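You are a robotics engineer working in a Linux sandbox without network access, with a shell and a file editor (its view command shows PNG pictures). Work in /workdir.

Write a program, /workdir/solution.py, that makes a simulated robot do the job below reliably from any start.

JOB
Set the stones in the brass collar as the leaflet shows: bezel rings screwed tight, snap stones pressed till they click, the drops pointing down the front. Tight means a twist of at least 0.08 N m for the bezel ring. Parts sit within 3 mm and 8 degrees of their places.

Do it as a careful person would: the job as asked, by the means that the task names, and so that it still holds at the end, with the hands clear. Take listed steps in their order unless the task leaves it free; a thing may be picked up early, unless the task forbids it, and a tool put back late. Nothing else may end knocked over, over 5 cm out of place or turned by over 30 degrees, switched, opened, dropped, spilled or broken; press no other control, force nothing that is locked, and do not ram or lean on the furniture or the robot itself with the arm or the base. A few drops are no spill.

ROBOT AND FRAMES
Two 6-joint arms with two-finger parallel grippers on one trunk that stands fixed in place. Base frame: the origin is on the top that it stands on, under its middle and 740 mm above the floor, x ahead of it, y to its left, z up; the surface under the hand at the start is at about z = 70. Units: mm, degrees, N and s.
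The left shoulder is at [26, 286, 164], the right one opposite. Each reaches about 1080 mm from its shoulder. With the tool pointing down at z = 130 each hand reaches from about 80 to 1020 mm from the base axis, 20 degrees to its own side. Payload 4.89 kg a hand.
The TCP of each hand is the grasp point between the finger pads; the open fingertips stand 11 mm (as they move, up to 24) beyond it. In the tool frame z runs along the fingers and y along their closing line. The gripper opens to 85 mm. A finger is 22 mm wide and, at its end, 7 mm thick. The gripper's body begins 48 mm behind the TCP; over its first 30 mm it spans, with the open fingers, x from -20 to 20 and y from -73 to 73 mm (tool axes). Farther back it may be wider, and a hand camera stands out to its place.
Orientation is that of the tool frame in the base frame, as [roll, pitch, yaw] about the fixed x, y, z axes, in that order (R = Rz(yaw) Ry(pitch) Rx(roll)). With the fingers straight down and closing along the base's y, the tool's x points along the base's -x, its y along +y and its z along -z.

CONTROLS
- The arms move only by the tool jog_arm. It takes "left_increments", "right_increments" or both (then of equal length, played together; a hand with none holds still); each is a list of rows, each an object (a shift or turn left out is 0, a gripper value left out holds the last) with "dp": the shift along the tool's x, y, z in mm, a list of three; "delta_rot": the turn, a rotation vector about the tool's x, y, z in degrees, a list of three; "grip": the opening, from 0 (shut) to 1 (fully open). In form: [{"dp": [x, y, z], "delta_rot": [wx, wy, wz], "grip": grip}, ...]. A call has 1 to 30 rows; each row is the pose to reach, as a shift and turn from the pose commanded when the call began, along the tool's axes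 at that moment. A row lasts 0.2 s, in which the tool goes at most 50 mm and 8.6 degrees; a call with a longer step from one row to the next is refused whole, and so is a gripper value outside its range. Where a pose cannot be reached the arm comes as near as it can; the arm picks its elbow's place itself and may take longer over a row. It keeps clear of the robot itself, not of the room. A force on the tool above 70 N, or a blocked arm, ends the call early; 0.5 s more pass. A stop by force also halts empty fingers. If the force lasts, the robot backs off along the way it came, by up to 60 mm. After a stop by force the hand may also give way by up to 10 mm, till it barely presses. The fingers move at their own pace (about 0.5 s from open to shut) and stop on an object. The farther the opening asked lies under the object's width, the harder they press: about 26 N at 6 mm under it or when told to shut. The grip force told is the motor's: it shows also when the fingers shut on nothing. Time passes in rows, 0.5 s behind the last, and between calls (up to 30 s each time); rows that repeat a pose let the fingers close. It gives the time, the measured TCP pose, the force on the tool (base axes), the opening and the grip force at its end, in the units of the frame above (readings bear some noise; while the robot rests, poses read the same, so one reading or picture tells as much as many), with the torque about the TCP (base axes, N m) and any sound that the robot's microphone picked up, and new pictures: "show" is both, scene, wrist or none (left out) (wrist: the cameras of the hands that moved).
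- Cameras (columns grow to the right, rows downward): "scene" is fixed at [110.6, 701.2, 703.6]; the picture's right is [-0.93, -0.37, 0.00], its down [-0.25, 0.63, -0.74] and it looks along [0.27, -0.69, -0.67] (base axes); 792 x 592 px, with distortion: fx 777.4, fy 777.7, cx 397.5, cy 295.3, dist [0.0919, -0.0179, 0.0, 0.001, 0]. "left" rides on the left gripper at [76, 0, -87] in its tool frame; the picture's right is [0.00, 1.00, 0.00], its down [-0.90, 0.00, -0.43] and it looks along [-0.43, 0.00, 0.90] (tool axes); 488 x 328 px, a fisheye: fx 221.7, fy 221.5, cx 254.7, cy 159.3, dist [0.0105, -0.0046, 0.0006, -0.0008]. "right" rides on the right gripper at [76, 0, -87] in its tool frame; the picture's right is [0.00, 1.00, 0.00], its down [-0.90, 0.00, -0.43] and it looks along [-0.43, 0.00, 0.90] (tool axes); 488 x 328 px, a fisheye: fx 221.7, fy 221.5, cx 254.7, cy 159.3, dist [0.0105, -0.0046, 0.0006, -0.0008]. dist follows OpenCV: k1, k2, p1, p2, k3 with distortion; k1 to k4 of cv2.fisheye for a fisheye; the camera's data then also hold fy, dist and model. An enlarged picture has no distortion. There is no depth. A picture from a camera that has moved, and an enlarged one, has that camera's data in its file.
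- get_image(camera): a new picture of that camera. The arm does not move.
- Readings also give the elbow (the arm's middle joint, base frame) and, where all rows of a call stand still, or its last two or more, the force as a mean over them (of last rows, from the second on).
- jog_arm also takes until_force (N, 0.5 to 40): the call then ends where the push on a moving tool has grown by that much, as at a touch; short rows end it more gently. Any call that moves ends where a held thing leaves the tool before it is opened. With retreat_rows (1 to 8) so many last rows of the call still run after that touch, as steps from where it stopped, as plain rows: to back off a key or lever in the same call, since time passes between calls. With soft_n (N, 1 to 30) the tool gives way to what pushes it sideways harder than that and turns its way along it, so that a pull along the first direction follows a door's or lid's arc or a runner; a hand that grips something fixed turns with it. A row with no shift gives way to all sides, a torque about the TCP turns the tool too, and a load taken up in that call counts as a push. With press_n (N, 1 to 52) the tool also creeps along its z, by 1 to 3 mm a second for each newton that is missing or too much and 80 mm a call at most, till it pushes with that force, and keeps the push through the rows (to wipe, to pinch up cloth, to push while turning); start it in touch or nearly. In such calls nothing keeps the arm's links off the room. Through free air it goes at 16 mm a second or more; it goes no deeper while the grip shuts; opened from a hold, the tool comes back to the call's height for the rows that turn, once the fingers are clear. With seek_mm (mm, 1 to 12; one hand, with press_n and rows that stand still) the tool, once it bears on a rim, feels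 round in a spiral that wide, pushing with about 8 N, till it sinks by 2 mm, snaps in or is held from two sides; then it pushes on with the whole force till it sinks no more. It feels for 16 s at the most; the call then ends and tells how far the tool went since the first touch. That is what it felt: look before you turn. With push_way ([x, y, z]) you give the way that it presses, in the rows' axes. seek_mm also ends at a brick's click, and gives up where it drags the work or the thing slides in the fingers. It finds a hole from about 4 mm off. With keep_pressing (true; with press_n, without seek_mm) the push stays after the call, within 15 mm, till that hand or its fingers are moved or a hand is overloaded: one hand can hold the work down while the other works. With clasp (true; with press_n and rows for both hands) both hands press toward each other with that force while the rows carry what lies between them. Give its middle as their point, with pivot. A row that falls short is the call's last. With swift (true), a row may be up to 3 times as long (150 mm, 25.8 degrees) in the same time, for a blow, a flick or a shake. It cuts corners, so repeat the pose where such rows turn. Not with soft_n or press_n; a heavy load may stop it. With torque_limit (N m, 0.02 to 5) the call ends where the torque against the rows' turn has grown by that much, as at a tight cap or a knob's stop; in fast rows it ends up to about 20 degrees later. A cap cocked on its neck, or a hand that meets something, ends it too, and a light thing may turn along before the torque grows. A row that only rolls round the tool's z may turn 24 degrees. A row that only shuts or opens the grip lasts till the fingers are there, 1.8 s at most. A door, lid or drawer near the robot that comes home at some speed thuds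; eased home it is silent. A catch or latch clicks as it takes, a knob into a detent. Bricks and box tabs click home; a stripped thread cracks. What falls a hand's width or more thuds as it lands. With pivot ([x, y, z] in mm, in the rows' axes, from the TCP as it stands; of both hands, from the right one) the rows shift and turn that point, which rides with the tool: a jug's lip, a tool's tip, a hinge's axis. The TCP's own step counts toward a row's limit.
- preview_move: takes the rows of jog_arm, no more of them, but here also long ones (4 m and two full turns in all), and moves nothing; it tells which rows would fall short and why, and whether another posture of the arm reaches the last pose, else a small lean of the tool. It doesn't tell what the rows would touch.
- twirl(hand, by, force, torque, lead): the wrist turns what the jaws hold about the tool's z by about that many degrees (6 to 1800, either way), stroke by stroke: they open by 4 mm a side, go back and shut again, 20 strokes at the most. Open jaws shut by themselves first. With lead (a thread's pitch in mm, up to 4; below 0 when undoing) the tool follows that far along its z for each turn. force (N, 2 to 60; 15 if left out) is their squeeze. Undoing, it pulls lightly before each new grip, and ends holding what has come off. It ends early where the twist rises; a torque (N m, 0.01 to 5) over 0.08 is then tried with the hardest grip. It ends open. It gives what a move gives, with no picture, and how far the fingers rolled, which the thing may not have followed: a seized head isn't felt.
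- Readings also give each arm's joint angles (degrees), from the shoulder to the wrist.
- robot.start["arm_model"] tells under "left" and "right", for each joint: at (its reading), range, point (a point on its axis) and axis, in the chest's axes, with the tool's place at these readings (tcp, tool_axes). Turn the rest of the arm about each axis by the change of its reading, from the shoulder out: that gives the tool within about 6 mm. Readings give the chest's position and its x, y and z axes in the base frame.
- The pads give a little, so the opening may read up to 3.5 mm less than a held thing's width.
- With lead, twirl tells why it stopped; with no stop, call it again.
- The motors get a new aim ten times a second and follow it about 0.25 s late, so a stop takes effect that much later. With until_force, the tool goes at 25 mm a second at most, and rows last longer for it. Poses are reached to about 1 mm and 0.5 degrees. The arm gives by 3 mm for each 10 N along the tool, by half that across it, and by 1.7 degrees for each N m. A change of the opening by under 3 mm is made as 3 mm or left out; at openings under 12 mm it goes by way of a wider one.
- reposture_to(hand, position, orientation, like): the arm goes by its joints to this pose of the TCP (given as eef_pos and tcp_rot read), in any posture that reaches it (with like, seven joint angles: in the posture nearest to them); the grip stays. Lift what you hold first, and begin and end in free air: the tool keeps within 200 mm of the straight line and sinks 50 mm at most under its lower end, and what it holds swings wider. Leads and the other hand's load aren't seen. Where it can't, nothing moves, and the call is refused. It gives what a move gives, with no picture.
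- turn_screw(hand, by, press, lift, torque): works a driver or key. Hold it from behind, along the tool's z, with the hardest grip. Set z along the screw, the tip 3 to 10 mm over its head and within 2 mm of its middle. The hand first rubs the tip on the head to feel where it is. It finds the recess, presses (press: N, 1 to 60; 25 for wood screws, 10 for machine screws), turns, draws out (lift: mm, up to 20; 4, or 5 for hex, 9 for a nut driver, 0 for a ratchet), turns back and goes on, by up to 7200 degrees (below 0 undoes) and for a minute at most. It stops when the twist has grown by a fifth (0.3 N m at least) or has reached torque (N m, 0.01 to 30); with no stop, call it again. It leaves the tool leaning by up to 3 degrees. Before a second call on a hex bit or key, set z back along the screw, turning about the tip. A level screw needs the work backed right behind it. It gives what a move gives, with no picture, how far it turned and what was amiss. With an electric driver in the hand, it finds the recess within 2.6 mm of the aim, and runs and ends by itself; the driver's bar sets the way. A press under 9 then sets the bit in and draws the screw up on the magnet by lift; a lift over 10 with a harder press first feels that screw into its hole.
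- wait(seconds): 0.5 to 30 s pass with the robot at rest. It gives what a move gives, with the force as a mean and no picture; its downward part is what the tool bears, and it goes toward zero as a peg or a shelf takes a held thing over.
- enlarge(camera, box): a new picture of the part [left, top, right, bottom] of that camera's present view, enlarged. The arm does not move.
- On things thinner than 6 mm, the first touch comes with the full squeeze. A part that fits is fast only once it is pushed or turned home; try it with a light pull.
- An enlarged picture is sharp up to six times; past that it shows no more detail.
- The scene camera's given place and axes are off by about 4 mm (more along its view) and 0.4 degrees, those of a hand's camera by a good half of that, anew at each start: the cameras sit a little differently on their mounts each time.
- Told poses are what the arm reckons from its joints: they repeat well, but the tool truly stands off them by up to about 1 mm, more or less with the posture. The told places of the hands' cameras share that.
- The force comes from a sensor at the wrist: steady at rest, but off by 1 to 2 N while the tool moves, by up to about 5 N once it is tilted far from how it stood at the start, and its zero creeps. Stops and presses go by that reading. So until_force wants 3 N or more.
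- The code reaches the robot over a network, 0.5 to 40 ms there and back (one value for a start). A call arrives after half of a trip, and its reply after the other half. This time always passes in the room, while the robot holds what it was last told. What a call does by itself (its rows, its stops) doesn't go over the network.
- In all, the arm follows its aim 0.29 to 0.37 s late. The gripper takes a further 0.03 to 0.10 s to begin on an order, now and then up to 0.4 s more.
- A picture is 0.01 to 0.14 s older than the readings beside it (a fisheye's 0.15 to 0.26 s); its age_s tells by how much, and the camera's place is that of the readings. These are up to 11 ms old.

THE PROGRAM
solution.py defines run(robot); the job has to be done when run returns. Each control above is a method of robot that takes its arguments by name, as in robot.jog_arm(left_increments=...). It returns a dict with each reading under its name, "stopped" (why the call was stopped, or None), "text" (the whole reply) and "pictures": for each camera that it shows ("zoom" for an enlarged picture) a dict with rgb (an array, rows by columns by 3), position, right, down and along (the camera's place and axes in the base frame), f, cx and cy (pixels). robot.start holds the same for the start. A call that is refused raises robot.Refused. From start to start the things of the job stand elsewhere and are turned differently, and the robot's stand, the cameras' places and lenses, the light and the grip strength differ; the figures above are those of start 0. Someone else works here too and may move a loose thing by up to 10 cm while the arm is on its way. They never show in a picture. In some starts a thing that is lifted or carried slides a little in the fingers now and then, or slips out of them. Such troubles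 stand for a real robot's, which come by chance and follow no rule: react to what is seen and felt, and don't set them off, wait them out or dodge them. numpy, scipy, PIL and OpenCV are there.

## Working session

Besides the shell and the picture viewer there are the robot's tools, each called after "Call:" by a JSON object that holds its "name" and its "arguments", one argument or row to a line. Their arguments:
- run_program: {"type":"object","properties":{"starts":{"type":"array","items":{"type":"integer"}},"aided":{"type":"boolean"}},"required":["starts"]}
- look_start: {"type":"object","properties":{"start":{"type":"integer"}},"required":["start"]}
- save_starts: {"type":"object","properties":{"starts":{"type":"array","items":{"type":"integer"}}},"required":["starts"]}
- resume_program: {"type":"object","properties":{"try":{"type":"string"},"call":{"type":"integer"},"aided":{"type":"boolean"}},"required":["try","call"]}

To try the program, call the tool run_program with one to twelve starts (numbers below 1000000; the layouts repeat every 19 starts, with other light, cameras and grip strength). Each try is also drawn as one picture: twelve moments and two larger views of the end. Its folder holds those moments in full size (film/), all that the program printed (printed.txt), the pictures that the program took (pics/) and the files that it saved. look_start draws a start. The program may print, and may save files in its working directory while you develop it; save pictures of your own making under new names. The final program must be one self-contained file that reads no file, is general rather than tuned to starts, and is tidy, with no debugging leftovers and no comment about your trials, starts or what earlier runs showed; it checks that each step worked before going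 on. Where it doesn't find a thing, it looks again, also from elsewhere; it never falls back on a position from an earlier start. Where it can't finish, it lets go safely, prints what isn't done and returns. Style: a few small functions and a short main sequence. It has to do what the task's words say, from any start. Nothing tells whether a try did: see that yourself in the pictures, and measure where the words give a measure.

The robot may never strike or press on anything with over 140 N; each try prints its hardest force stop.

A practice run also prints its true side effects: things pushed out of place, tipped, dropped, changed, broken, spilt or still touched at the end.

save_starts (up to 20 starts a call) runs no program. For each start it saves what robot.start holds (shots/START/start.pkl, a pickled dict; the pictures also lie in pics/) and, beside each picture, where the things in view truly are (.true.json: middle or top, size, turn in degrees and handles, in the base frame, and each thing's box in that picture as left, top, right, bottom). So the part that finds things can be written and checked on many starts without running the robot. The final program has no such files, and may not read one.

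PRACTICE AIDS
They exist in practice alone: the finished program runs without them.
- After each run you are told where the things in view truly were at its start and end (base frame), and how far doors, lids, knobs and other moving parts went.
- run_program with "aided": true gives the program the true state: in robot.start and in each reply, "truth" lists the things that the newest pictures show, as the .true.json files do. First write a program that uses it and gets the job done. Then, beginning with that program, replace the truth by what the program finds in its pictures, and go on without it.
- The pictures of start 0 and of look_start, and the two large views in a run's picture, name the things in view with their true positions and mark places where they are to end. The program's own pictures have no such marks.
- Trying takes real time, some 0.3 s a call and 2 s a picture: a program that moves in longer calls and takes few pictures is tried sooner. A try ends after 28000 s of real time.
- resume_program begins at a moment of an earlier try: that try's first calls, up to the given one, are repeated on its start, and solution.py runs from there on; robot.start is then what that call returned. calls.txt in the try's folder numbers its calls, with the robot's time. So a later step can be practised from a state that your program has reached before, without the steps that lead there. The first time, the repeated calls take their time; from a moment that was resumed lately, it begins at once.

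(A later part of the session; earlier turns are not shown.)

```bash
cd /workdir && cat > dev/core.py <<'EOF'
import cv2
import numpy as np
from scipy.optimize import least_squares
from scipy.spatial.transform import Rotation as Rot

UP = np.array([0.0, 0.0, 1.0])
CAMERA_AT = np.array([76.0, 0.0, -87.0])
CAMERA_AXES = Rot.from_matrix(np.array([[0, 1, 0], [-0.9028, 0, -0.4301], [-0.4301, 0, 0.9028]]).T)
FULL_GAP = 85.0


def lathe(*profile):
    a = np.radians(np.arange(0, 360, 5))
    return np.vstack([np.c_[r * np.cos(a), r * np.sin(a), np.full(a.size, h)] for r, h in profile])


def turn(yaw):
    return Rot.from_euler("z", yaw, degrees=True)


def down(yaw):
    return turn(yaw) * Rot.from_euler("y", 180, degrees=True)


def wrap(angle):
    return (angle + 180) % 360 - 180


class View:
    """An undistorted picture with its camera's place."""

    def __init__(self, picture, position, axes):
        self.rgb = picture["rgb"]
        self.f, self.centre = picture["f"], np.array([picture["cx"], picture["cy"]])
        self.position, self.axes = position, axes.as_matrix()

    def project(self, points):
        local = (points - self.position) @ self.axes
        return self.centre + self.f * local[..., :2] / local[..., 2:]

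    def sample(self, image, points):
        uv = self.project(points).astype(np.float32)
        flat = uv.reshape(-1, 2)
        padded = np.resize(flat, (len(flat) // 1000 + 1, 1000, 2))
        values = cv2.remap(image, padded, None, cv2.INTER_LINEAR).reshape(-1, 3)
        return values[:len(flat)].reshape(uv.shape[:-1] + (3,))

    def outline(self, body, count):
        hull = body[cv2.convexHull(self.project(body).astype(np.float32), returnPoints=False)[:, 0]]
        hull = np.vstack([hull, hull[0]])
        length = np.r_[0, np.cumsum(np.linalg.norm(np.diff(self.project(hull), axis=0), axis=1))]
        at = lambda s: np.stack([np.interp(s, length, c, period=length[-1]) for c in hull.T], axis=1)
        s = np.arange(count) * length[-1] / count
        along = self.project(at(s + length[-1] / 100)) - self.project(at(s - length[-1] / 100))
        return at(s), along / np.linalg.norm(along, axis=1, keepdims=True)

    def votes(self, bodies, shifts, blur, count=40):
        """How well the bodies' outlines lie on edges of the picture, for each shift."""
        scale = self.f / np.linalg.norm(bodies[0].mean(0) - self.position)
        sigma = max(0.9, blur * scale)
        image = cv2.GaussianBlur(np.sqrt(self.rgb.astype(np.float32)), (0, 0), sigma)
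        du, dv = (cv2.Sobel(image, -1, *d) * (sigma / 8) for d in ((1, 0), (0, 1)))
        total = 0
        for body in bodies:
            points, along = self.outline(body, count)
            spots = points + shifts[..., None, :]
            gu, gv = self.sample(du, spots), self.sample(dv, spots)
            a, b = along[:, :1].astype(np.float32), along[:, 1:].astype(np.float32)
            edge = np.linalg.norm(gu * b - gv * a, axis=-1) - np.linalg.norm(gu * a + gv * b, axis=-1)
            total = total + np.sqrt(np.maximum(edge, 0)).mean(-1)
        return total / len(bodies)


def grid(reach, step):
    g = np.arange(-round(reach / step), round(reach / step) + 1) * step
    return np.stack(np.meshgrid(g, g, [0.0], indexing="ij"), axis=-1)[:, :, 0]


def fit(view, bodies, guess, reach):
    """The place near the guess, at its height, where the bodies' outlines fit best, and how well."""
    place, step = np.array(guess, float), max(reach / 25, 0.15)
    while True:
        shifts = grid(reach, step).reshape(-1, 3)
        votes = view.votes([b + place for b in bodies], shifts, 0.7 * step)
        place = place + shifts[votes.argmax()]
        if step < 0.05:
            return place, votes.max()
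        reach, step = 1.5 * step, step / 4


class Hand:
    def __init__(self, robot, side):
        self.robot, self.side = robot, side
        self.sign = 1 if side == "left" else -1
        self.lens = robot.start["pictures"][side]
        self.mount = np.zeros(6)
        self.read(robot.start)

    def read(self, reply):
        self.reply = reply
        self.at = np.array(reply[self.side + "_eef_pos"], float)
        self.axes = Rot.from_euler("xyz", reply[self.side + "_tcp_rot"], degrees=True)
        self.gap = reply[self.side + "_finger_gap"]
        joints = reply[self.side + "_joint angles"]
        yaw = (self.axes * down(0).inv()).as_euler("zyx", degrees=True)[0]
        wound = self.sign * (joints[6] - joints[0])
        self.yaw = wound + wrap(yaw - wound)
        return reply

    def rows(self, target, yaw, step=40.0, sweep=8.0):
        shift, spin = np.asarray(target, float) - self.at, yaw - self.yaw
        count = int(max(1, np.ceil(np.linalg.norm(shift) / step), np.ceil(abs(spin) / sweep)))
        back = self.axes.inv()
        return [{"dp": back.apply(shift * t).tolist(),
                 "delta_rot": (back * down(self.yaw + spin * t)).as_rotvec(degrees=True).tolist()}
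                for t in np.arange(1, count + 1) / count]

    def jog(self, rows, **options):
        return self.read(self.robot.jog_arm(**{self.side + "_increments": rows}, **options))

    def move(self, target, yaw=None, gap=None, step=40.0, **options):
        yaw = self.yaw if yaw is None else yaw
        if abs(yaw - self.yaw) > 170:
            self.move((self.at + target) / 2, (self.yaw + yaw) / 2, gap, step)
        rows = self.rows(target, yaw, step)
        rows.append(dict(rows[-1]))
        if gap is not None:
            rows = [dict(row, grip=gap / FULL_GAP) for row in rows]
        return self.jog(rows, **options)

    def camera(self, mount=None, pose=None):
        mount = self.mount if mount is None else mount
        at, axes = pose or (self.at, self.axes)
        return at + axes.apply(CAMERA_AT + mount[:3]), axes * Rot.from_rotvec(mount[3:], degrees=True) * CAMERA_AXES

    def look(self, point, radius):
        position, axes = self.camera()
        x, y, z = axes.inv().apply(point - position)
        side = max(np.hypot(x, y), 1e-6)
        u, v = np.array([self.lens["cx"], self.lens["cy"]]) + self.lens["f"] * np.arctan2(side, z) * np.array([x, y]) / side
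        half = np.clip(self.lens["f"] * np.arctan(radius / np.linalg.norm([x, y, z])), 30, 150)
        height, width = self.lens["rgb"].shape[:2]
        u, v = np.clip(u, half, width - half), np.clip(v, half, height - half)
        box = [int(u - half), int(v - half), int(u + half), int(v + half)]
        return View(self.robot.enlarge(camera=self.side, box=box)["pictures"]["zoom"], position, axes)
EOF
cat > dev/dbg.py <<'EOF'

import pickle
LOG = []
def show(h, tag=''):
    r, s = h.reply, h.side
    print(tag, s[0], 't', r['time'], r[s+'_eef_pos'], r[s+'_tcp_rot'], 'yaw %.1f' % h.yaw, 'F', r[s+'_contact_force'], 'M', r[s+'_moment'], 'gap', r[s+'_finger_gap'], r[s+'_grip_force'], extra(r))
def extra(r):
    return ' | '.join(l for l in r['text'].split('\n') if not l.startswith(('left_', 'right_', 'time', 'chest', 'head', 'left joints', 'right joints')))
def shot(h, P, radius, tag):
    v = h.look(np.array(P, float), radius)
    LOG.append(dict(tag=tag, P=np.array(P, float), side=h.side, pic=dict(rgb=v.rgb, f=v.f, cx=v.centre[0], cy=v.centre[1]), at=h.at, axes=h.axes.as_matrix(), gap=h.gap, mount=h.mount.copy()))
    return v
def save(**kw):
    pickle.dump(dict(log=LOG, **kw), open('log.pkl', 'wb'))
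EOF
cat dev/core.py dev/dbg.py > solution.py; cat >> solution.py <<'EOF'

def run(robot):
    L, R = Hand(robot,'left'), Hand(robot,'right')
    T = {}
    def note(r):
        for t in r.get('truth',[]): T[(t['name'],tuple(t['centre']))]=t
    note(robot.start)
    L.move([300,280,330],0); R.move([300,-280,330],0)
    for h in (L,R):
        note(robot.get_image(camera=h.side))
        shot(h,[290,280*h.sign,10],190,'survey')
    R.move([130,-190,590]); show(R)
    L.move([300,0,330]); shot(L,[300,0,25],190,'survey_collar'); note(robot.get_image(camera='left'))
    C=[np.array(t['centre']) for t in T.values() if t['name']=='brass collar'][0]
    S=np.array([(-81,34.46,3.5),(-81,-34.46,3.5),(-8.25,75.57,3.5),(-8.25,-75.57,3.5),(20.45,76.82,3.5),(20.45,-76.82,3.5)])+C
    for yaw,off in [(0,(20,50,125)),(0,(-10,-50,125)),(-90,(-30,-30,125)),(-180,(-60,40,125)),(-180,(-40,-50,125))]:
        L.move(C+off,yaw); show(L)
        shot(L,C+[-25,0,3],105,'calib_all')
        for k in range(3): shot(L,(S[[0,2,3][k]]+S[[1,4,5][k]])/2,45,f'calib_{k}')
    L.move(C+[0,0,150],0)
    for i in range(4):
        L.move(C+[0,0,100],0); show(L,'settle')
    for i in range(4):
        L.move(C+[0,0,85],0); show(L,'settle')
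    done=set()
    for t in sorted(T.values(), key=lambda t:-t['centre'][1]):
        n=t['name']
        if n in done or 'tray' in n or not ('stone' in n or 'ring' in n): continue
        P=np.array(t['centre'])
        if np.hypot(P[0]+40-60,abs(P[1])-420)<(280 if P[1]>0 else 230): continue
        done.add(n)
        L.move([P[0]+40,P[1],85],0,gap=40); shot(L,P,30,'near '+n)
        L.move([P[0]+76,P[1],85],0); shot(L,P,30,'top '+n)
    save(truth=list(T.values()))
EOF
```

```text
(no output)
```

Call:
{"name": "run_program", "arguments": {
  "starts": [7],
  "aided": true
}}

```text
start 7: the program ran to its end; ended at 60 s after 77 calls; force stops 0; side effects: none; picture: runs/008_start7/film.png
truly, at the start (base frame, mm): turquoise stone middle [319.0, 171.0, 12.0], turned -109.0 degrees; lapis stone middle [404.0, 248.0, 12.0], turned -109.0 degrees; turquoise stone middle [335.0, 218.0, 12.0], turned -109.0 degrees; bezel ring middle [458.0, 234.0, 11.0], turned -109.0 degrees; bezel ring middle [440.0, 182.0, 11.0], turned -109.0 degrees; bezel ring middle [422.0, 130.0, 11.0], turned -109.0 degrees; pink drop snap stone middle [214.0, -247.0, 10.0], turned -85.0 degrees; pink drop snap stone middle [218.0, -297.0, 10.0], turned -85.0 degrees; red snap stone middle [225.0, -347.0, 10.0], turned -85.0 degrees; red snap stone middle [302.0, -240.0, 10.0], turned -85.0 degrees; pearl snap stone middle [306.0, -290.0, 10.0], turned -85.0 degrees; pearl snap stone middle [310.0, -340.0, 10.0], turned -85.0 degrees; leaflet middle [635.0, -46.0, 203.0], turned -90.0 degrees; stone tray middle [387.0, 200.0, 5.0], turned -109.0 degrees; amethyst stone middle [371.0, 153.0, 12.0], turned -109.0 degrees; jade stone middle [352.0, 266.0, 12.0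], turned -109.0 degrees
truly, at the end (base frame, mm): turquoise stone middle [319.0, 171.0, 12.0], turned -109.0 degrees; lapis stone middle [404.0, 248.0, 12.0], turned -109.0 degrees; turquoise stone middle [335.0, 218.0, 12.0], turned -109.0 degrees; bezel ring middle [458.0, 234.0, 11.0], turned -109.0 degrees; bezel ring middle [440.0, 182.0, 11.0], turned -109.0 degrees; bezel ring middle [422.0, 130.0, 11.0], turned -109.0 degrees; pink drop snap stone middle [214.0, -247.0, 10.0], turned -85.0 degrees; pink drop snap stone middle [218.0, -297.0, 10.0], turned -85.0 degrees; red snap stone middle [225.0, -347.0, 10.0], turned -85.0 degrees; red snap stone middle [302.0, -240.0, 10.0], turned -85.0 degrees; pearl snap stone middle [306.0, -290.0, 10.0], turned -85.0 degrees; pearl snap stone middle [310.0, -340.0, 10.0], turned -85.0 degrees; setting tray middle [261.0, -294.0, 5.0], turned -85.0 degrees; brass collar middle [310.0, -50.0, 25.0], turned -90.0 degrees; leaflet middle [635.0, -46.0, 203.0], turned -90.0 degrees
 r t 7.7 [130.3, -190.4, 591.0] [180.0, 0.1, 180.0] yaw 0.0 F [0.7, -0.2, -0.6] M [0.05, 0.1, 0.0] gap 85.3 0.0 
 l t 11.9 [330.3, 0.3, 150.1] [180.0, 0.0, 179.9] yaw -0.1 F [-0.5, -0.4, 0.5] M [0.07, -0.05, 0.0] gap 85.3 0.1 
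 l t 13.6 [300.2, -100.5, 150.0] [180.0, -0.1, -179.6] yaw 0.4 F [0.4, 0.0, -0.3] M [0.0, 0.07, 0.0] gap 85.3 0.1 
 l t 17.0 [280.3, -79.8, 149.7] [179.9, 0.4, 89.9] yaw -90.1 F [0.3, -0.4, -0.2] M [0.08, 0.05, 0.0] gap 85.3 0.2 
 l t 20.4 [249.8, -10.6, 150.3] [-179.5, -0.1, -0.2] yaw -180.2 F [0.4, -0.6, -0.2] M [0.09, 0.08, 0.01] gap 85.3 0.0 
 l t 22.0 [270.6, -99.8, 150.8] [179.9, 0.2, 0.3] yaw -179.7 F [0.3, 0.2, -0.9] M [-0.01, 0.07, 0.0] gap 85.3 0.1 
settle l t 30.0 [309.8, -50.6, 125.0] [179.9, 0.0, 179.7] yaw -0.3 F [0.1, -0.4, -0.3] M [0.07, 0.02, 0.01] gap 85.3 0.0 
settle l t 31.0 [310.3, -49.6, 125.1] [179.9, 0.1, -179.8] yaw 0.2 F [-0.2, -0.5, -0.1] M [0.08, -0.02, 0.01] gap 85.3 0.0 
settle l t 32.1 [309.7, -50.3, 125.1] [-179.7, -0.1, 179.8] yaw -0.2 F [-0.1, 0.0, 0.2] M [0.01, -0.02, 0.0] gap 85.3 0.0 
settle l t 33.1 [310.0, -49.4, 125.0] [179.8, 0.1, -179.7] yaw 0.3 F [0.4, -0.5, 0.1] M [0.08, 0.08, 0.0] gap 85.3 0.0 
settle l t 34.2 [310.2, -50.9, 109.7] [-179.7, -0.1, 179.8] yaw -0.2 F [-0.1, -0.4, 0.3] M [0.07, -0.01, 0.0] gap 85.3 0.0 
settle l t 35.2 [310.2, -50.0, 110.0] [179.8, 0.1, 179.8] yaw -0.2 F [0.1, -0.4, 0.1] M [0.06, 0.02, 0.01] gap 85.3 0.1 
settle l t 36.3 [309.1, -49.6, 109.7] [179.8, 0.1, -179.7] yaw 0.3 F [0.1, -0.5, 0.3] M [0.09, 0.01, 0.01] gap 85.3 0.0 
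settle l t 37.4 [310.1, -49.9, 110.8] [-179.7, 0.0, 179.8] yaw -0.2 F [0.1, -0.2, -0.3] M [0.03, 0.02, 0.0] gap 85.3 0.0
```

```bash
cd /workdir && cat dev/core.py dev/dbg.py > solution.py; cat >> solution.py <<'EOF'

def run(robot):
    L, R = Hand(robot,'left'), Hand(robot,'right')
    L.move([300,280,330],0); R.move([300,-280,330],0)
    L.move([260,0,100],0)
    def p(tag):
        pic=robot.get_image(camera='left')['pictures']['left'] if 0 else None
        print(tag, L.reply['left_eef_pos'], L.reply['left_tcp_rot'], L.reply['left_joint angles'])
    p('start')
    for i in range(4):
        L.jog([dict(dp=[0,0,0])]*2); p('zero')
    for i in range(6):
        L.jog([dict(dp=[0,0.1,0])]*2); p('y+0.1')
    for i in range(6):
        L.jog([dict(dp=[0,-0.3,0])]*2); p('y-0.3')
    for i in range(6):
        L.jog([dict(dp=[0,0,1])]*2); p('z+1')
    for i in range(8):
        L.jog([dict(dp=[0,0,10*(-1)**i])]*2); p('z%+d'%(10*(-1)**i))
    for i in range(3):
        L.read(robot.wait(seconds=1)); p('wait')
EOF
```

```text
(no output)
```

Call:
{"name": "run_program", "arguments": {
  "starts": [7]
}}

```text
start 7: the program ran to its end; ended at 44 s after 36 calls; force stops 0; side effects: none; picture: runs/009_start7/film.png
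truly, at the start (base frame, mm): turquoise stone middle [319.0, 171.0, 12.0], turned -109.0 degrees; lapis stone middle [404.0, 248.0, 12.0], turned -109.0 degrees; turquoise stone middle [335.0, 218.0, 12.0], turned -109.0 degrees; bezel ring middle [458.0, 234.0, 11.0], turned -109.0 degrees; bezel ring middle [440.0, 182.0, 11.0], turned -109.0 degrees; bezel ring middle [422.0, 130.0, 11.0], turned -109.0 degrees; pink drop snap stone middle [214.0, -247.0, 10.0], turned -85.0 degrees; pink drop snap stone middle [218.0, -297.0, 10.0], turned -85.0 degrees; red snap stone middle [225.0, -347.0, 10.0], turned -85.0 degrees; red snap stone middle [302.0, -240.0, 10.0], turned -85.0 degrees; pearl snap stone middle [306.0, -290.0, 10.0], turned -85.0 degrees; pearl snap stone middle [310.0, -340.0, 10.0], turned -85.0 degrees; leaflet middle [635.0, -46.0, 203.0], turned -90.0 degrees; stone tray middle [387.0, 200.0, 5.0], turned -109.0 degrees; amethyst stone middle [371.0, 153.0, 12.0], turned -109.0 degrees; jade stone middle [352.0, 266.0, 12.0], turned -109.0 degrees
truly, at the end (base frame, mm): turquoise stone middle [319.0, 171.0, 12.0], turned -109.0 degrees; lapis stone middle [404.0, 248.0, 12.0], turned -109.0 degrees; turquoise stone middle [335.0, 218.0, 12.0], turned -109.0 degrees; bezel ring middle [458.0, 234.0, 11.0], turned -109.0 degrees; bezel ring middle [440.0, 182.0, 11.0], turned -109.0 degrees; bezel ring middle [422.0, 130.0, 11.0], turned -109.0 degrees; pink drop snap stone middle [214.0, -247.0, 10.0], turned -85.0 degrees; pink drop snap stone middle [218.0, -297.0, 10.0], turned -85.0 degrees; red snap stone middle [225.0, -347.0, 10.0], turned -85.0 degrees; red snap stone middle [302.0, -240.0, 10.0], turned -85.0 degrees;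 pearl snap stone middle [306.0, -290.0, 10.0], turned -85.0 degrees; pearl snap stone middle [310.0, -340.0, 10.0], turned -85.0 degrees; brass collar middle [310.0, -50.0, 25.0], turned -90.0 degrees; amethyst stone middle [371.0, 153.0, 12.0], turned -109.0 degrees; stone tray middle [387.0, 200.0, 5.0], turned -109.0 degrees; jade stone middle [352.0, 266.0, 12.0], turned -109.0 degrees
8.5, 90.0, 47.7]
y+0.1 [260.3, -1.0, 100.7] [180.0, 0.0, 179.9] [47.8, 5.4, 0.0, 123.2, 128.5, 90.0, 47.7]
y+0.1 [260.3, -1.0, 100.7] [180.0, 0.0, 179.9] [47.8, 5.4, 0.0, 123.2, 128.5, 90.0, 47.7]
y+0.1 [260.3, -1.0, 100.7] [180.0, 0.0, 179.9] [47.8, 5.4, 0.0, 123.2, 128.5, 90.0, 47.7]
y+0.1 [260.8, -0.1, 100.9] [180.0, 0.0, 179.9] [47.7, 5.3, 0.0, 123.3, 128.5, 90.0, 47.6]
y+0.1 [260.8, -0.1, 100.8] [180.0, 0.0, 179.9] [47.7, 5.3, 0.0, 123.3, 128.5, 90.0, 47.6]
y-0.3 [260.8, -0.1, 100.9] [180.0, 0.0, 179.9] [47.7, 5.3, 0.0, 123.3, 128.5, 90.0, 47.6]
y-0.3 [260.4, -1.0, 100.8] [180.0, 0.0, 179.9] [47.8, 5.4, 0.0, 123.2, 128.5, 90.0, 47.7]
y-0.3 [260.4, -1.0, 100.8] [180.0, 0.0, 179.9] [47.8, 5.4, 0.0, 123.2, 128.5, 90.0, 47.7]
y-0.3 [260.4, -1.0, 100.8] [180.0, 0.0, 179.9] [47.8, 5.4, 0.0, 123.2, 128.5, 90.0, 47.7]
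y-0.3 [260.1, -1.9, 100.8] [180.0, 0.0, 179.9] [47.9, 5.5, 0.0, 123.0, 128.5, 90.0, 47.8]
y-0.3 [260.1, -1.9, 100.8] [180.0, 0.0, 179.9] [47.9, 5.5, 0.0, 123.0, 128.5, 90.0, 47.8]
z+1 [260.9, -2.1, 99.7] [180.0, 0.0, 179.9] [47.9, 5.7, 0.0, 123.0, 128.7, 90.0, 47.8]
z+1 [260.9, -2.1, 98.6] [180.0, 0.0, 179.9] [47.9, 5.8, 0.0, 123.1, 128.9, 90.0, 47.8]
z+1 [261.2, -2.2, 97.5] [180.0, 0.0, 179.9] [47.9, 5.9, 0.0, 123.2, 129.0, 90.0, 47.8]
z+1 [260.9, -2.1, 96.6] [180.0, 0.0, 179.9] [47.9, 6.0, 0.0, 123.2, 129.2, 90.0, 47.8]
z+1 [261.1, -2.1, 95.5] [180.0, 0.0, 179.9] [47.9, 6.1, 0.0, 123.3, 129.4, 90.0, 47.8]
z+1 [261.0, -2.1, 94.3] [180.0, 0.0, 179.9] [47.9, 6.2, 0.0, 123.4, 129.6, 90.0, 47.8]
z+10 [260.0, -1.9, 84.5] [180.0, 0.0, 179.9] [47.9, 7.2, 0.0, 124.2, 131.3, 90.0, 47.9]
z-10 [260.0, -1.8, 94.5] [180.0, 0.0, 179.9] [47.9, 6.1, 0.0, 123.5, 129.6, 90.0, 47.9]
z+10 [260.1, -2.1, 84.4] [180.0, -0.1, 179.9] [47.9, 7.2, 0.0, 124.2, 131.3, 90.0, 47.9]
z-10 [260.1, -1.9, 94.3] [180.0, 0.0, 179.9] [47.9, 6.2, 0.0, 123.5, 129.6, 90.0, 47.9]
z+10 [260.2, -2.0, 84.5] [180.0, -0.1, 179.9] [47.9, 7.2, 0.0, 124.1, 131.3, 90.0, 47.9]
z-10 [260.0, -2.0, 94.1] [180.0, 0.0, 179.9] [47.9, 6.2, 0.0, 123.5, 129.6, 90.0, 47.9]
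z+10 [260.3, -2.1, 84.5] [180.0, -0.1, 179.9] [47.9, 7.2, 0.0, 124.1, 131.3, 90.0, 47.9]
z-10 [259.9, -1.9, 94.6] [180.0, 0.0, 179.9] [47.9, 6.1, 0.0, 123.5, 129.6, 90.0, 47.9]
wait [259.9, -1.9, 94.5] [180.0, 0.0, 179.9] [47.9, 6.1, 0.0, 123.5, 129.6, 90.0, 47.9]
wait [259.9, -1.9, 94.5] [180.0, 0.0, 179.9] [47.9, 6.1, 0.0, 123.5, 129.6, 90.0, 47.9]
wait [259.9, -1.9, 94.5] [180.0, 0.0, 179.9] [47.9, 6.1, 0.0, 123.5, 129.6, 90.0, 47.9]
```

```bash
cd /workdir && cat runs/009_start7/printed.txt
```

```text
start [260.1, -1.0, 100.6] [179.9, 0.0, 179.9] [47.9, 5.4, 0.0, 123.1, 128.5, 90.0, 47.8]
zero [260.3, -1.0, 100.7] [180.0, 0.0, 179.9] [47.8, 5.4, 0.0, 123.2, 128.5, 90.0, 47.7]
zero [260.3, -1.0, 100.7] [180.0, 0.0, 179.9] [47.8, 5.4, 0.0, 123.2, 128.5, 90.0, 47.7]
zero [260.3, -1.0, 100.7] [180.0, 0.0, 179.9] [47.8, 5.4, 0.0, 123.2, 128.5, 90.0, 47.7]
zero [260.3, -1.0, 100.7] [180.0, 0.0, 179.9] [47.8, 5.4, 0.0, 123.2, 128.5, 90.0, 47.7]
y+0.1 [260.3, -1.0, 100.7] [180.0, 0.0, 179.9] [47.8, 5.4, 0.0, 123.2, 128.5, 90.0, 47.7]
y+0.1 [260.3, -1.0, 100.7] [180.0, 0.0, 179.9] [47.8, 5.4, 0.0, 123.2, 128.5, 90.0, 47.7]
y+0.1 [260.3, -1.0, 100.7] [180.0, 0.0, 179.9] [47.8, 5.4, 0.0, 123.2, 128.5, 90.0, 47.7]
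y+0.1 [260.3, -1.0, 100.7] [180.0, 0.0, 179.9] [47.8, 5.4, 0.0, 123.2, 128.5, 90.0, 47.7]
y+0.1 [260.8, -0.1, 100.9] [180.0, 0.0, 179.9] [47.7, 5.3, 0.0, 123.3, 128.5, 90.0, 47.6]
y+0.1 [260.8, -0.1, 100.8] [180.0, 0.0, 179.9] [47.7, 5.3, 0.0, 123.3, 128.5, 90.0, 47.6]
y-0.3 [260.8, -0.1, 100.9] [180.0, 0.0, 179.9] [47.7, 5.3, 0.0, 123.3, 128.5, 90.0, 47.6]
y-0.3 [260.4, -1.0, 100.8] [180.0, 0.0, 179.9] [47.8, 5.4, 0.0, 123.2, 128.5, 90.0, 47.7]
y-0.3 [260.4, -1.0, 100.8] [180.0, 0.0, 179.9] [47.8, 5.4, 0.0, 123.2, 128.5, 90.0, 47.7]
y-0.3 [260.4, -1.0, 100.8] [180.0, 0.0, 179.9] [47.8, 5.4, 0.0, 123.2, 128.5, 90.0, 47.7]
y-0.3 [260.1, -1.9, 100.8] [180.0, 0.0, 179.9] [47.9, 5.5, 0.0, 123.0, 128.5, 90.0, 47.8]
y-0.3 [260.1, -1.9, 100.8] [180.0, 0.0, 179.9] [47.9, 5.5, 0.0, 123.0, 128.5, 90.0, 47.8]
z+1 [260.9, -2.1, 99.7] [180.0, 0.0, 179.9] [47.9, 5.7, 0.0, 123.0, 128.7, 90.0, 47.8]
z+1 [260.9, -2.1, 98.6] [180.0, 0.0, 179.9] [47.9, 5.8, 0.0, 123.1, 128.9, 90.0, 47.8]
z+1 [261.2, -2.2, 97.5] [180.0, 0.0, 179.9] [47.9, 5.9, 0.0, 123.2, 129.0, 90.0, 47.8]
z+1 [260.9, -2.1, 96.6] [180.0, 0.0, 179.9] [47.9, 6.0, 0.0, 123.2, 129.2, 90.0, 47.8]
z+1 [261.1, -2.1, 95.5] [180.0, 0.0, 179.9] [47.9, 6.1, 0.0, 123.3, 129.4, 90.0, 47.8]
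z+1 [261.0, -2.1, 94.3] [180.0, 0.0, 179.9] [47.9, 6.2, 0.0, 123.4, 129.6, 90.0, 47.8]
z+10 [260.0, -1.9, 84.5] [180.0, 0.0, 179.9] [47.9, 7.2, 0.0, 124.2, 131.3, 90.0, 47.9]
z-10 [260.0, -1.8, 94.5] [180.0, 0.0, 179.9] [47.9, 6.1, 0.0, 123.5, 129.6, 90.0, 47.9]
z+10 [260.1, -2.1, 84.4] [180.0, -0.1, 179.9] [47.9, 7.2, 0.0, 124.2, 131.3, 90.0, 47.9]
z-10 [260.1, -1.9, 94.3] [180.0, 0.0, 179.9] [47.9, 6.2, 0.0, 123.5, 129.6, 90.0, 47.9]
z+10 [260.2, -2.0, 84.5] [180.0, -0.1, 179.9] [47.9, 7.2, 0.0, 124.1, 131.3, 90.0, 47.9]
z-10 [260.0, -2.0, 94.1] [180.0, 0.0, 179.9] [47.9, 6.2, 0.0, 123.5, 129.6, 90.0, 47.9]
z+10 [260.3, -2.1, 84.5] [180.0, -0.1, 179.9] [47.9, 7.2, 0.0, 124.1, 131.3, 90.0, 47.9]
z-10 [259.9, -1.9, 94.6] [180.0, 0.0, 179.9] [47.9, 6.1, 0.0, 123.5, 129.6, 90.0, 47.9]
wait [259.9, -1.9, 94.5] [180.0, 0.0, 179.9] [47.9, 6.1, 0.0, 123.5, 129.6, 90.0, 47.9]
wait [259.9, -1.9, 94.5] [180.0, 0.0, 179.9] [47.9, 6.1, 0.0, 123.5, 129.6, 90.0, 47.9]
wait [259.9, -1.9, 94.5] [180.0, 0.0, 179.9] [47.9, 6.1, 0.0, 123.5, 129.6, 90.0, 47.9]
```

```bash
cd /workdir && cat > dev/off.py <<'EOF'
import pickle,sys; sys.path.insert(0,'/workdir/dev')
import numpy as np, cv2
from core import *
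def pose(e): return e['at'], Rot.from_matrix(e['axes'])
def cam(mount,pose):
    at,axes=pose
    return at + axes.apply(CAMERA_AT + mount[:3]), axes * Rot.from_rotvec(mount[3:], degrees=True) * CAMERA_AXES
def view(e,mount=None):
    return View(e['pic'],*cam(e['mount'] if mount is None else mount,pose(e)))
def draw(v,bodies,col=(0,255,0),im=None,n=40):
    im=v.rgb.copy() if im is None else im
    for b in bodies:
        for u,w in v.project(v.outline(b,n)[0]):
            cv2.circle(im,(int(round(u*16)),int(round(w*16))),12,col,-1,cv2.LINE_AA,4)
    return im
def sheet(ims,cols,path,scale=1):
    ims=[cv2.resize(i,None,fx=scale,fy=scale,interpolation=cv2.INTER_AREA) for i in ims]
    h=max(i.shape[0] for i in ims); w=max(i.shape[1] for i in ims)
    W=np.zeros((h*((len(ims)+cols-1)//cols),w*cols,3),np.uint8)
    for j,i in enumerate(ims): W[j//cols*h:j//cols*h+i.shape[0],j%cols*w:j%cols*w+i.shape[1]]=i
    cv2.imwrite(path,W[...,::-1])
EOF
cat > dev/t4.py <<'EOF'
from off import *
D=pickle.load(open('runs/008_start7/log.pkl','rb')); L=D['log']
S=np.array([(-81,34.46,3),(-81,-34.46,3),(-8.25,75.57,3),(-8.25,-75.57,3),(20.45,76.82,3),(20.45,-76.82,3),(-61,0,3),(-42.5,56.6,3),(-42.5,-56.6,3)])+[310,-50,25]
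STUD=[lathe((1.63,0)),lathe((2.8,-1.2))]; CUP=[lathe((12.45,0)),lathe((13.2,0))]
def collect(which,mount):
    obs=[]
    for i,e in enumerate(L):
        if not e['tag'].startswith('calib'): continue
        if (e['tag']=='calib_all')!=(which=='all'): continue
        ks=range(9) if which=='all' else {'0':(0,1,6),'1':(2,4),'2':(3,5)}[e['tag'][-1]]
        v=view(e,mount)
        for k in ks:
            uv=v.project(S[k])
            if uv.min()<20 or uv.max()>468: continue
            p,s=fit(v,STUD if k<6 else CUP,S[k],4)
            obs.append((e,k,v.project(p),s))
    return obs
def solve(obs,free):
    def res(x):
        P=x[6:].reshape(-1,3); out=[]; cache={}
        for e,k,uv,s in obs:
            v=cache.get(id(e)) or cache.setdefault(id(e),view(e,x[:6]))
            out.append((v.project(P[k])-uv)*np.linalg.norm(P[k]-v.position)/v.f)
        return np.r_[np.ravel(out),(P[:6,2].mean()-28)*3]
    r=least_squares(res,np.r_[np.zeros(6),S.ravel()],loss='soft_l1',f_scale=0.2)
    print(r.x[:6].round(2),'rms',np.median(np.abs(r.fun))*1.48,np.abs(r.fun).max()); print((r.x[6:].reshape(-1,3)-[310,-50,0]).round(2).tolist())
    print([ (k,round(float(s),2),round(float(np.linalg.norm(d)),2)) for (e,k,uv,s),d in zip(obs,r.fun[:-1].reshape(-1,2)) if np.linalg.norm(d)>0.25 or s<0.5], np.percentile([o[3] for o in obs],[0,10,50,90]))
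    return r.x[:6]
import time; t=time.time()
m=solve(collect('zoom',np.zeros(6)),1); print(time.time()-t)
solve(collect('all',np.zeros(6)),1)
np.save('dev/m8.npy',m)
sheet([e['pic']['rgb'] for e in L if e['tag'].startswith('survey')]+[e['pic']['rgb'] for e in L if e['tag'].startswith('calib_all')][:3],3,'pics/a.png',0.9)
sheet([e['pic']['rgb'] for e in L if e['tag'].startswith(('near','top'))],6,'pics/b.png',0.5)
print([e['tag'] for e in L if e['tag'].startswith(('near'))])
EOF
python3 dev/t4.py
```

```text
[ 2.73 -1.09 -3.39 -0.07 -0.01 -0.08] rms 0.12477693634261941 0.5750425265436985
[[-81.29, 34.18, 28.01], [-81.25, -34.65, 27.95], [-8.74, 75.26, 28.06], [-8.63, -75.52, 27.98], [19.9, 76.52, 28.04], [20.02, -76.74, 27.95], [-61.25, -0.16, 26.61], [-50.78, 56.68, 29.3], [-35.11, -55.84, 34.21]]
[(1, 1.22, 0.26), (6, 1.0, 0.26), (1, 1.44, 0.25), (6, 1.07, 0.52), (6, 0.99, 0.66), (4, 1.52, 0.29), (6, 1.04, 0.51), (2, 1.13, 0.33), (4, 1.23, 0.32)] [0.92248696 0.99550458 1.19884408 1.45967197]
1.9786818027496338
[ 2.66 -1.02 -3.88 -0.1  -0.01 -0.06] rms 0.21809086636137734 1.141232937533757
[[-81.23, 34.23, 28.1], [-81.21, -34.61, 28.14], [-8.65, 75.36, 27.93], [-8.55, -75.69, 28.03], [20.09, 76.62, 27.77], [20.11, -76.95, 28.02], [-61.16, -0.04, 26.47], [-43.0, 56.11, 26.35], [-42.66, -56.8, 27.03]]
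[(5, 0.73, 0.32), (6, 0.76, 0.46), (7, 0.49, 1.11), (8, 0.92, 0.54), (0, 1.19, 0.27), (2, 0.85, 0.28), (5, 0.92, 0.29), (6, 0.95, 0.7), (7, 1.19, 0.25), (8, 0.74, 0.88), (7, 0.61, 1.54), (0, 0.88, 0.3), (1, 0.77, 0.33), (2, 1.13, 0.48), (3, 0.85, 0.34), (4, 1.23, 0.52), (5, 0.9, 0.33), (6, 0.84, 0.27), (8, 0.93, 0.8), (0, 0.76, 0.26), (2, 0.91, 0.34), (7, 1.03, 1.13), (8, 0.89, 0.56)] [0.48730731 0.74302605 0.90877366 1.21303072]
['near jade stone', 'near lapis stone', 'near bezel ring', 'near turquoise stone', 'near amethyst stone', 'near red snap stone', 'near pink drop snap stone', 'near pearl snap stone']
```

View /workdir/pics/a.png

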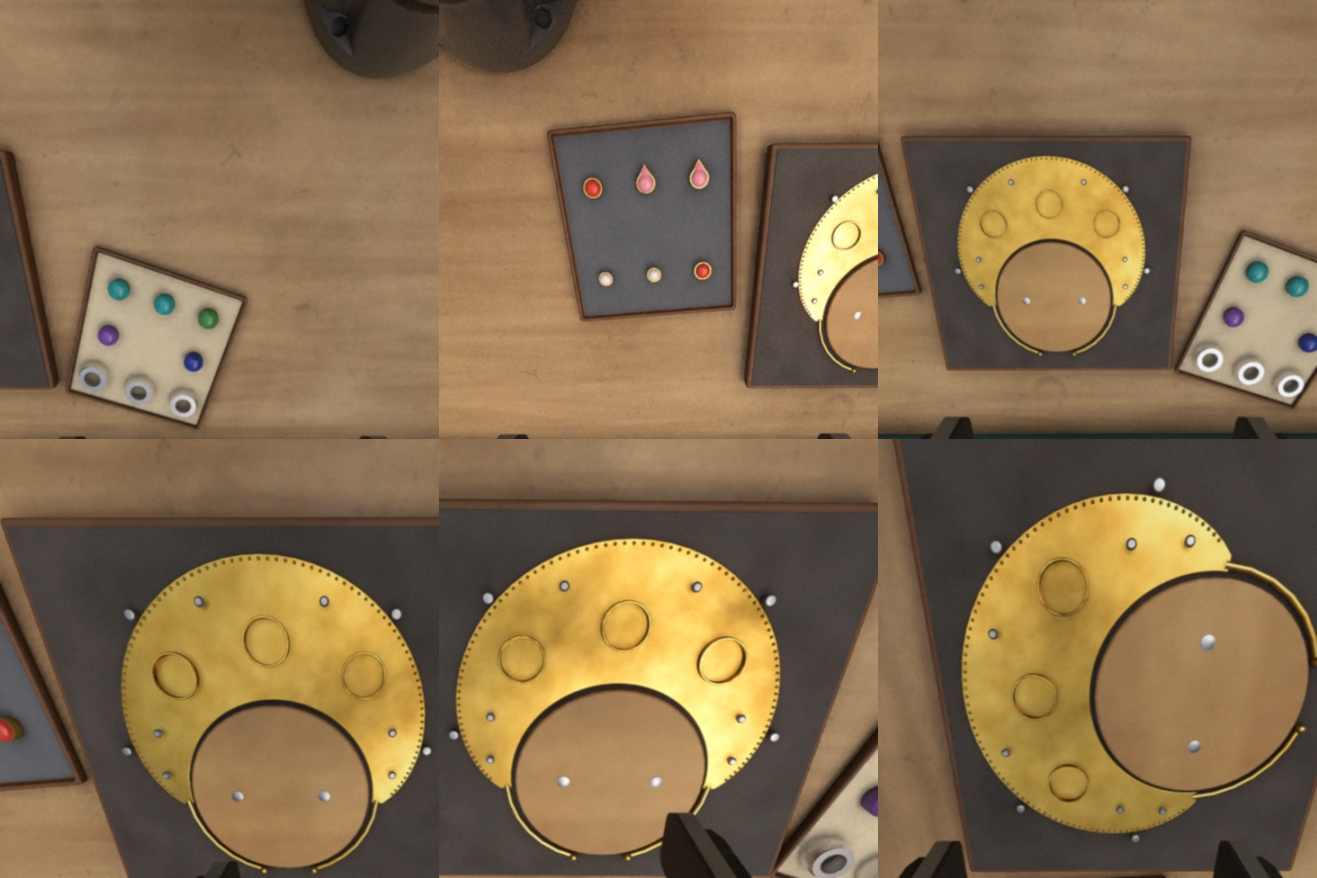

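View /workdir/pics/b.png

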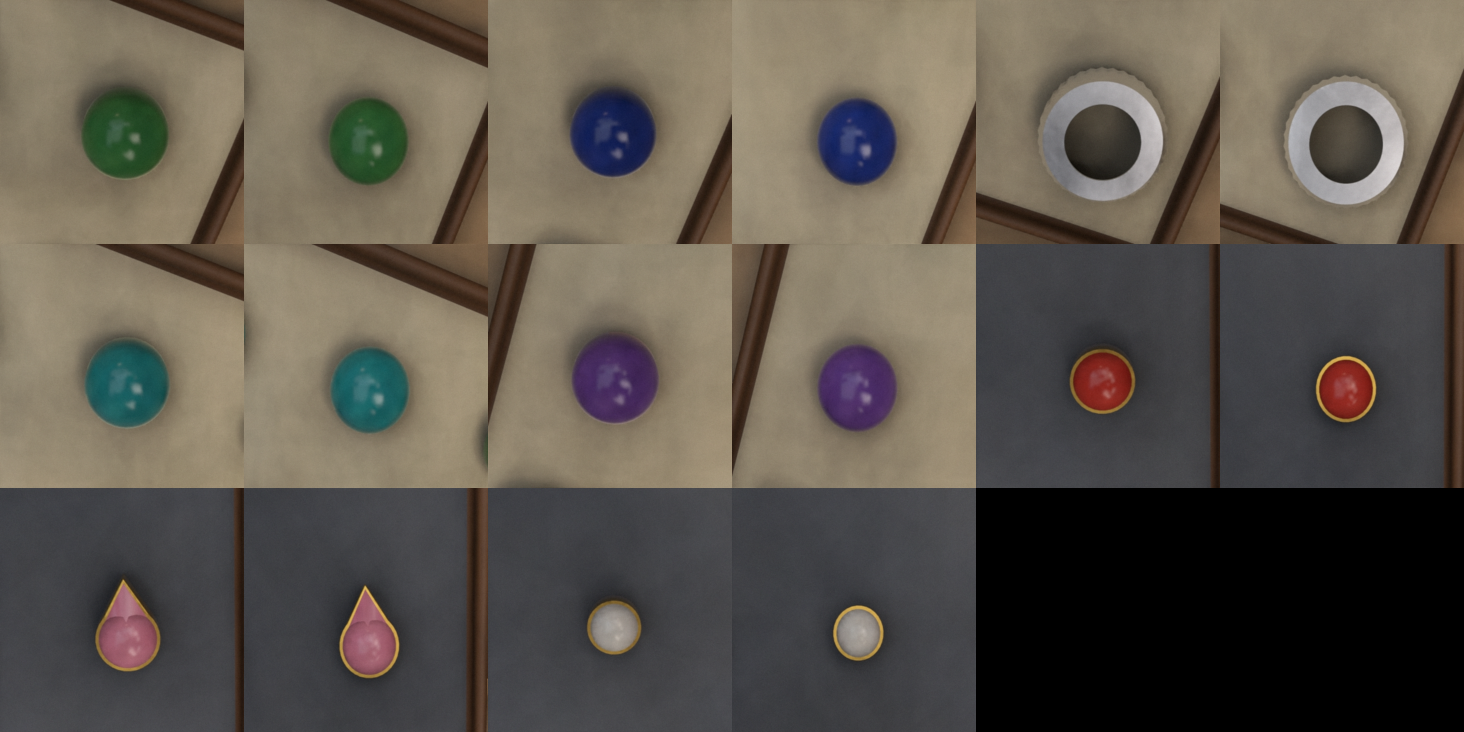

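```bash
cd /workdir && cat > dev/t5.py <<'EOF'
from off import *
from scipy.optimize import minimize
D=pickle.load(open('runs/008_start7/log.pkl','rb')); L=D['log']; m=np.load('dev/m8.npy')
E={e['tag']:e for e in L}
for n,h,rs in [('lapis stone',9,np.arange(10.8,12.2,0.1)),('bezel ring',14,np.r_[np.arange(9,10.3,0.1),np.arange(14.2,16.6,0.1)]),('red snap stone',8,np.arange(6.8,9,0.1)),('pearl snap stone',8,np.arange(5.4,7.5,0.1)),('pink drop snap stone',8,np.arange(6.8,9,0.1))]:
    e=E['top '+n]; v=view(e,m); P=np.r_[e['P'][:2],4]
    out=[(r,)+fit(v,[lathe((r,h))],P,5) for r in rs]
    print(n,e['P'],[(round(float(o[0]),1),round(float(o[2]),2),o[1][:2].round(2).tolist()) for i,o in enumerate(out[1:-1],1) if o[2]>out[i-1][2] and o[2]>out[i+1][2]])
# side views
L7=pickle.load(open('runs/007_start2/log.pkl','rb')); E7={e['tag']:e for e in L7}
m7=np.array([-1.23,1.23,1.0,0,0,0]); m7[3:]=CAMERA_AXES.apply([-0.16,-0.27,0.38])
def v7(t):
    e=E7[t]; return View(e['pic'],*cam(m7,(np.array(e['pos']),Rot.from_euler('xyz',e['rot'],degrees=True)))), np.r_[e['P'][:2],4.]
def opt(v,P,make,x0):
    x=np.array(x0,float)
    for blur in (0.5,0.25,0.1):
        if blur==0.5: P,_=fit(v,make(x),P,10)
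        r=minimize(lambda y:-v.votes([b+P+[y[0],y[1],0] for b in make(y[2:])],np.zeros((1,3)),blur,100)[0],np.r_[0,0,x],method='Powell',options=dict(xtol=1e-2,ftol=1e-4,direc=np.eye(len(x)+2)*0.2))
        P=P+[r.x[0],r.x[1],0]; x=r.x[2:]
    print(P.round(1),x.round(2),-r.fun); return draw(v,[b+P for b in make(x)])
def dome(r,h0,h1): return [(r*np.cos(a),h0+(h1-h0)*np.sin(a)) for a in np.radians(np.arange(0,91,15))]
ims=[]
ims.append(opt(*v7('sidered'),lambda x:[lathe((8.5,0),(8.5,x[0]),*dome(7.6,x[0],x[1])),lathe((8.5,x[0]),*dome(7.6,x[0],x[1]))],[8,12]))
ims.append(opt(*v7('sidepearl'),lambda x:[lathe((7,0),(7,x[0]),*dome(6.1,x[0],x[1])),lathe((7,x[0]),*dome(6.1,x[0],x[1]))],[8,12]))
ims.append(opt(*v7('sidestone'),lambda x:[lathe((11.5,0),(11.5,x[0]),(x[1],11.5),(x[2],13.3),(x[3],14.5),(0,15))],[9,10.3,7.5,4]))
ims.append(opt(*v7('sidering'),lambda x:[lathe((16.3,0),(16.3,x[0]),(15.3,x[1])),lathe((15.3,x[1])),lathe((9.6,x[1]))],[11,14]))
sheet(ims,4,'pics/a.png',0.8)
EOF
python3 dev/t5.py
```

```text
lapis stone [404. 248.  12.] [(11.2, 0.78, [403.22, 247.41])]
bezel ring [458. 234.  11.] [(9.7, 1.61, [457.96, 233.8]), (15.2, 0.99, [458.01, 233.81]), (15.8, 0.71, [457.58, 233.25]), (16.3, 0.56, [457.8, 233.76])]
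red snap stone [ 302. -240.   10.] [(7.6, 1.46, [301.98, -240.25]), (8.1, 1.2, [302.0, -240.84]), (8.6, 1.5, [301.99, -240.25])]
pearl snap stone [ 306. -290.   10.] [(6.2, 0.93, [305.9, -290.1]), (6.7, 1.01, [305.73, -289.6]), (7.1, 1.49, [305.89, -290.12])]
pink drop snap stone [ 214. -247.   10.] [(7.0, 0.63, [217.25, -245.35]), (7.7, 0.86, [217.19, -247.14]), (8.2, 0.93, [217.24, -246.64]), (8.6, 1.2, [217.15, -247.16])]
[ 286.6 -245.5    4. ] [ 8.05 12.5 ] 0.8225050842192541
[ 289.6 -295.7    4. ] [ 8.09 12.64] 0.97258663
[283.6 195.7   4. ] [ 8.41 10.01  7.87  6.06] 0.84455216
[334.3 215.6   4. ] [12.15 14.33] 1.255784
```

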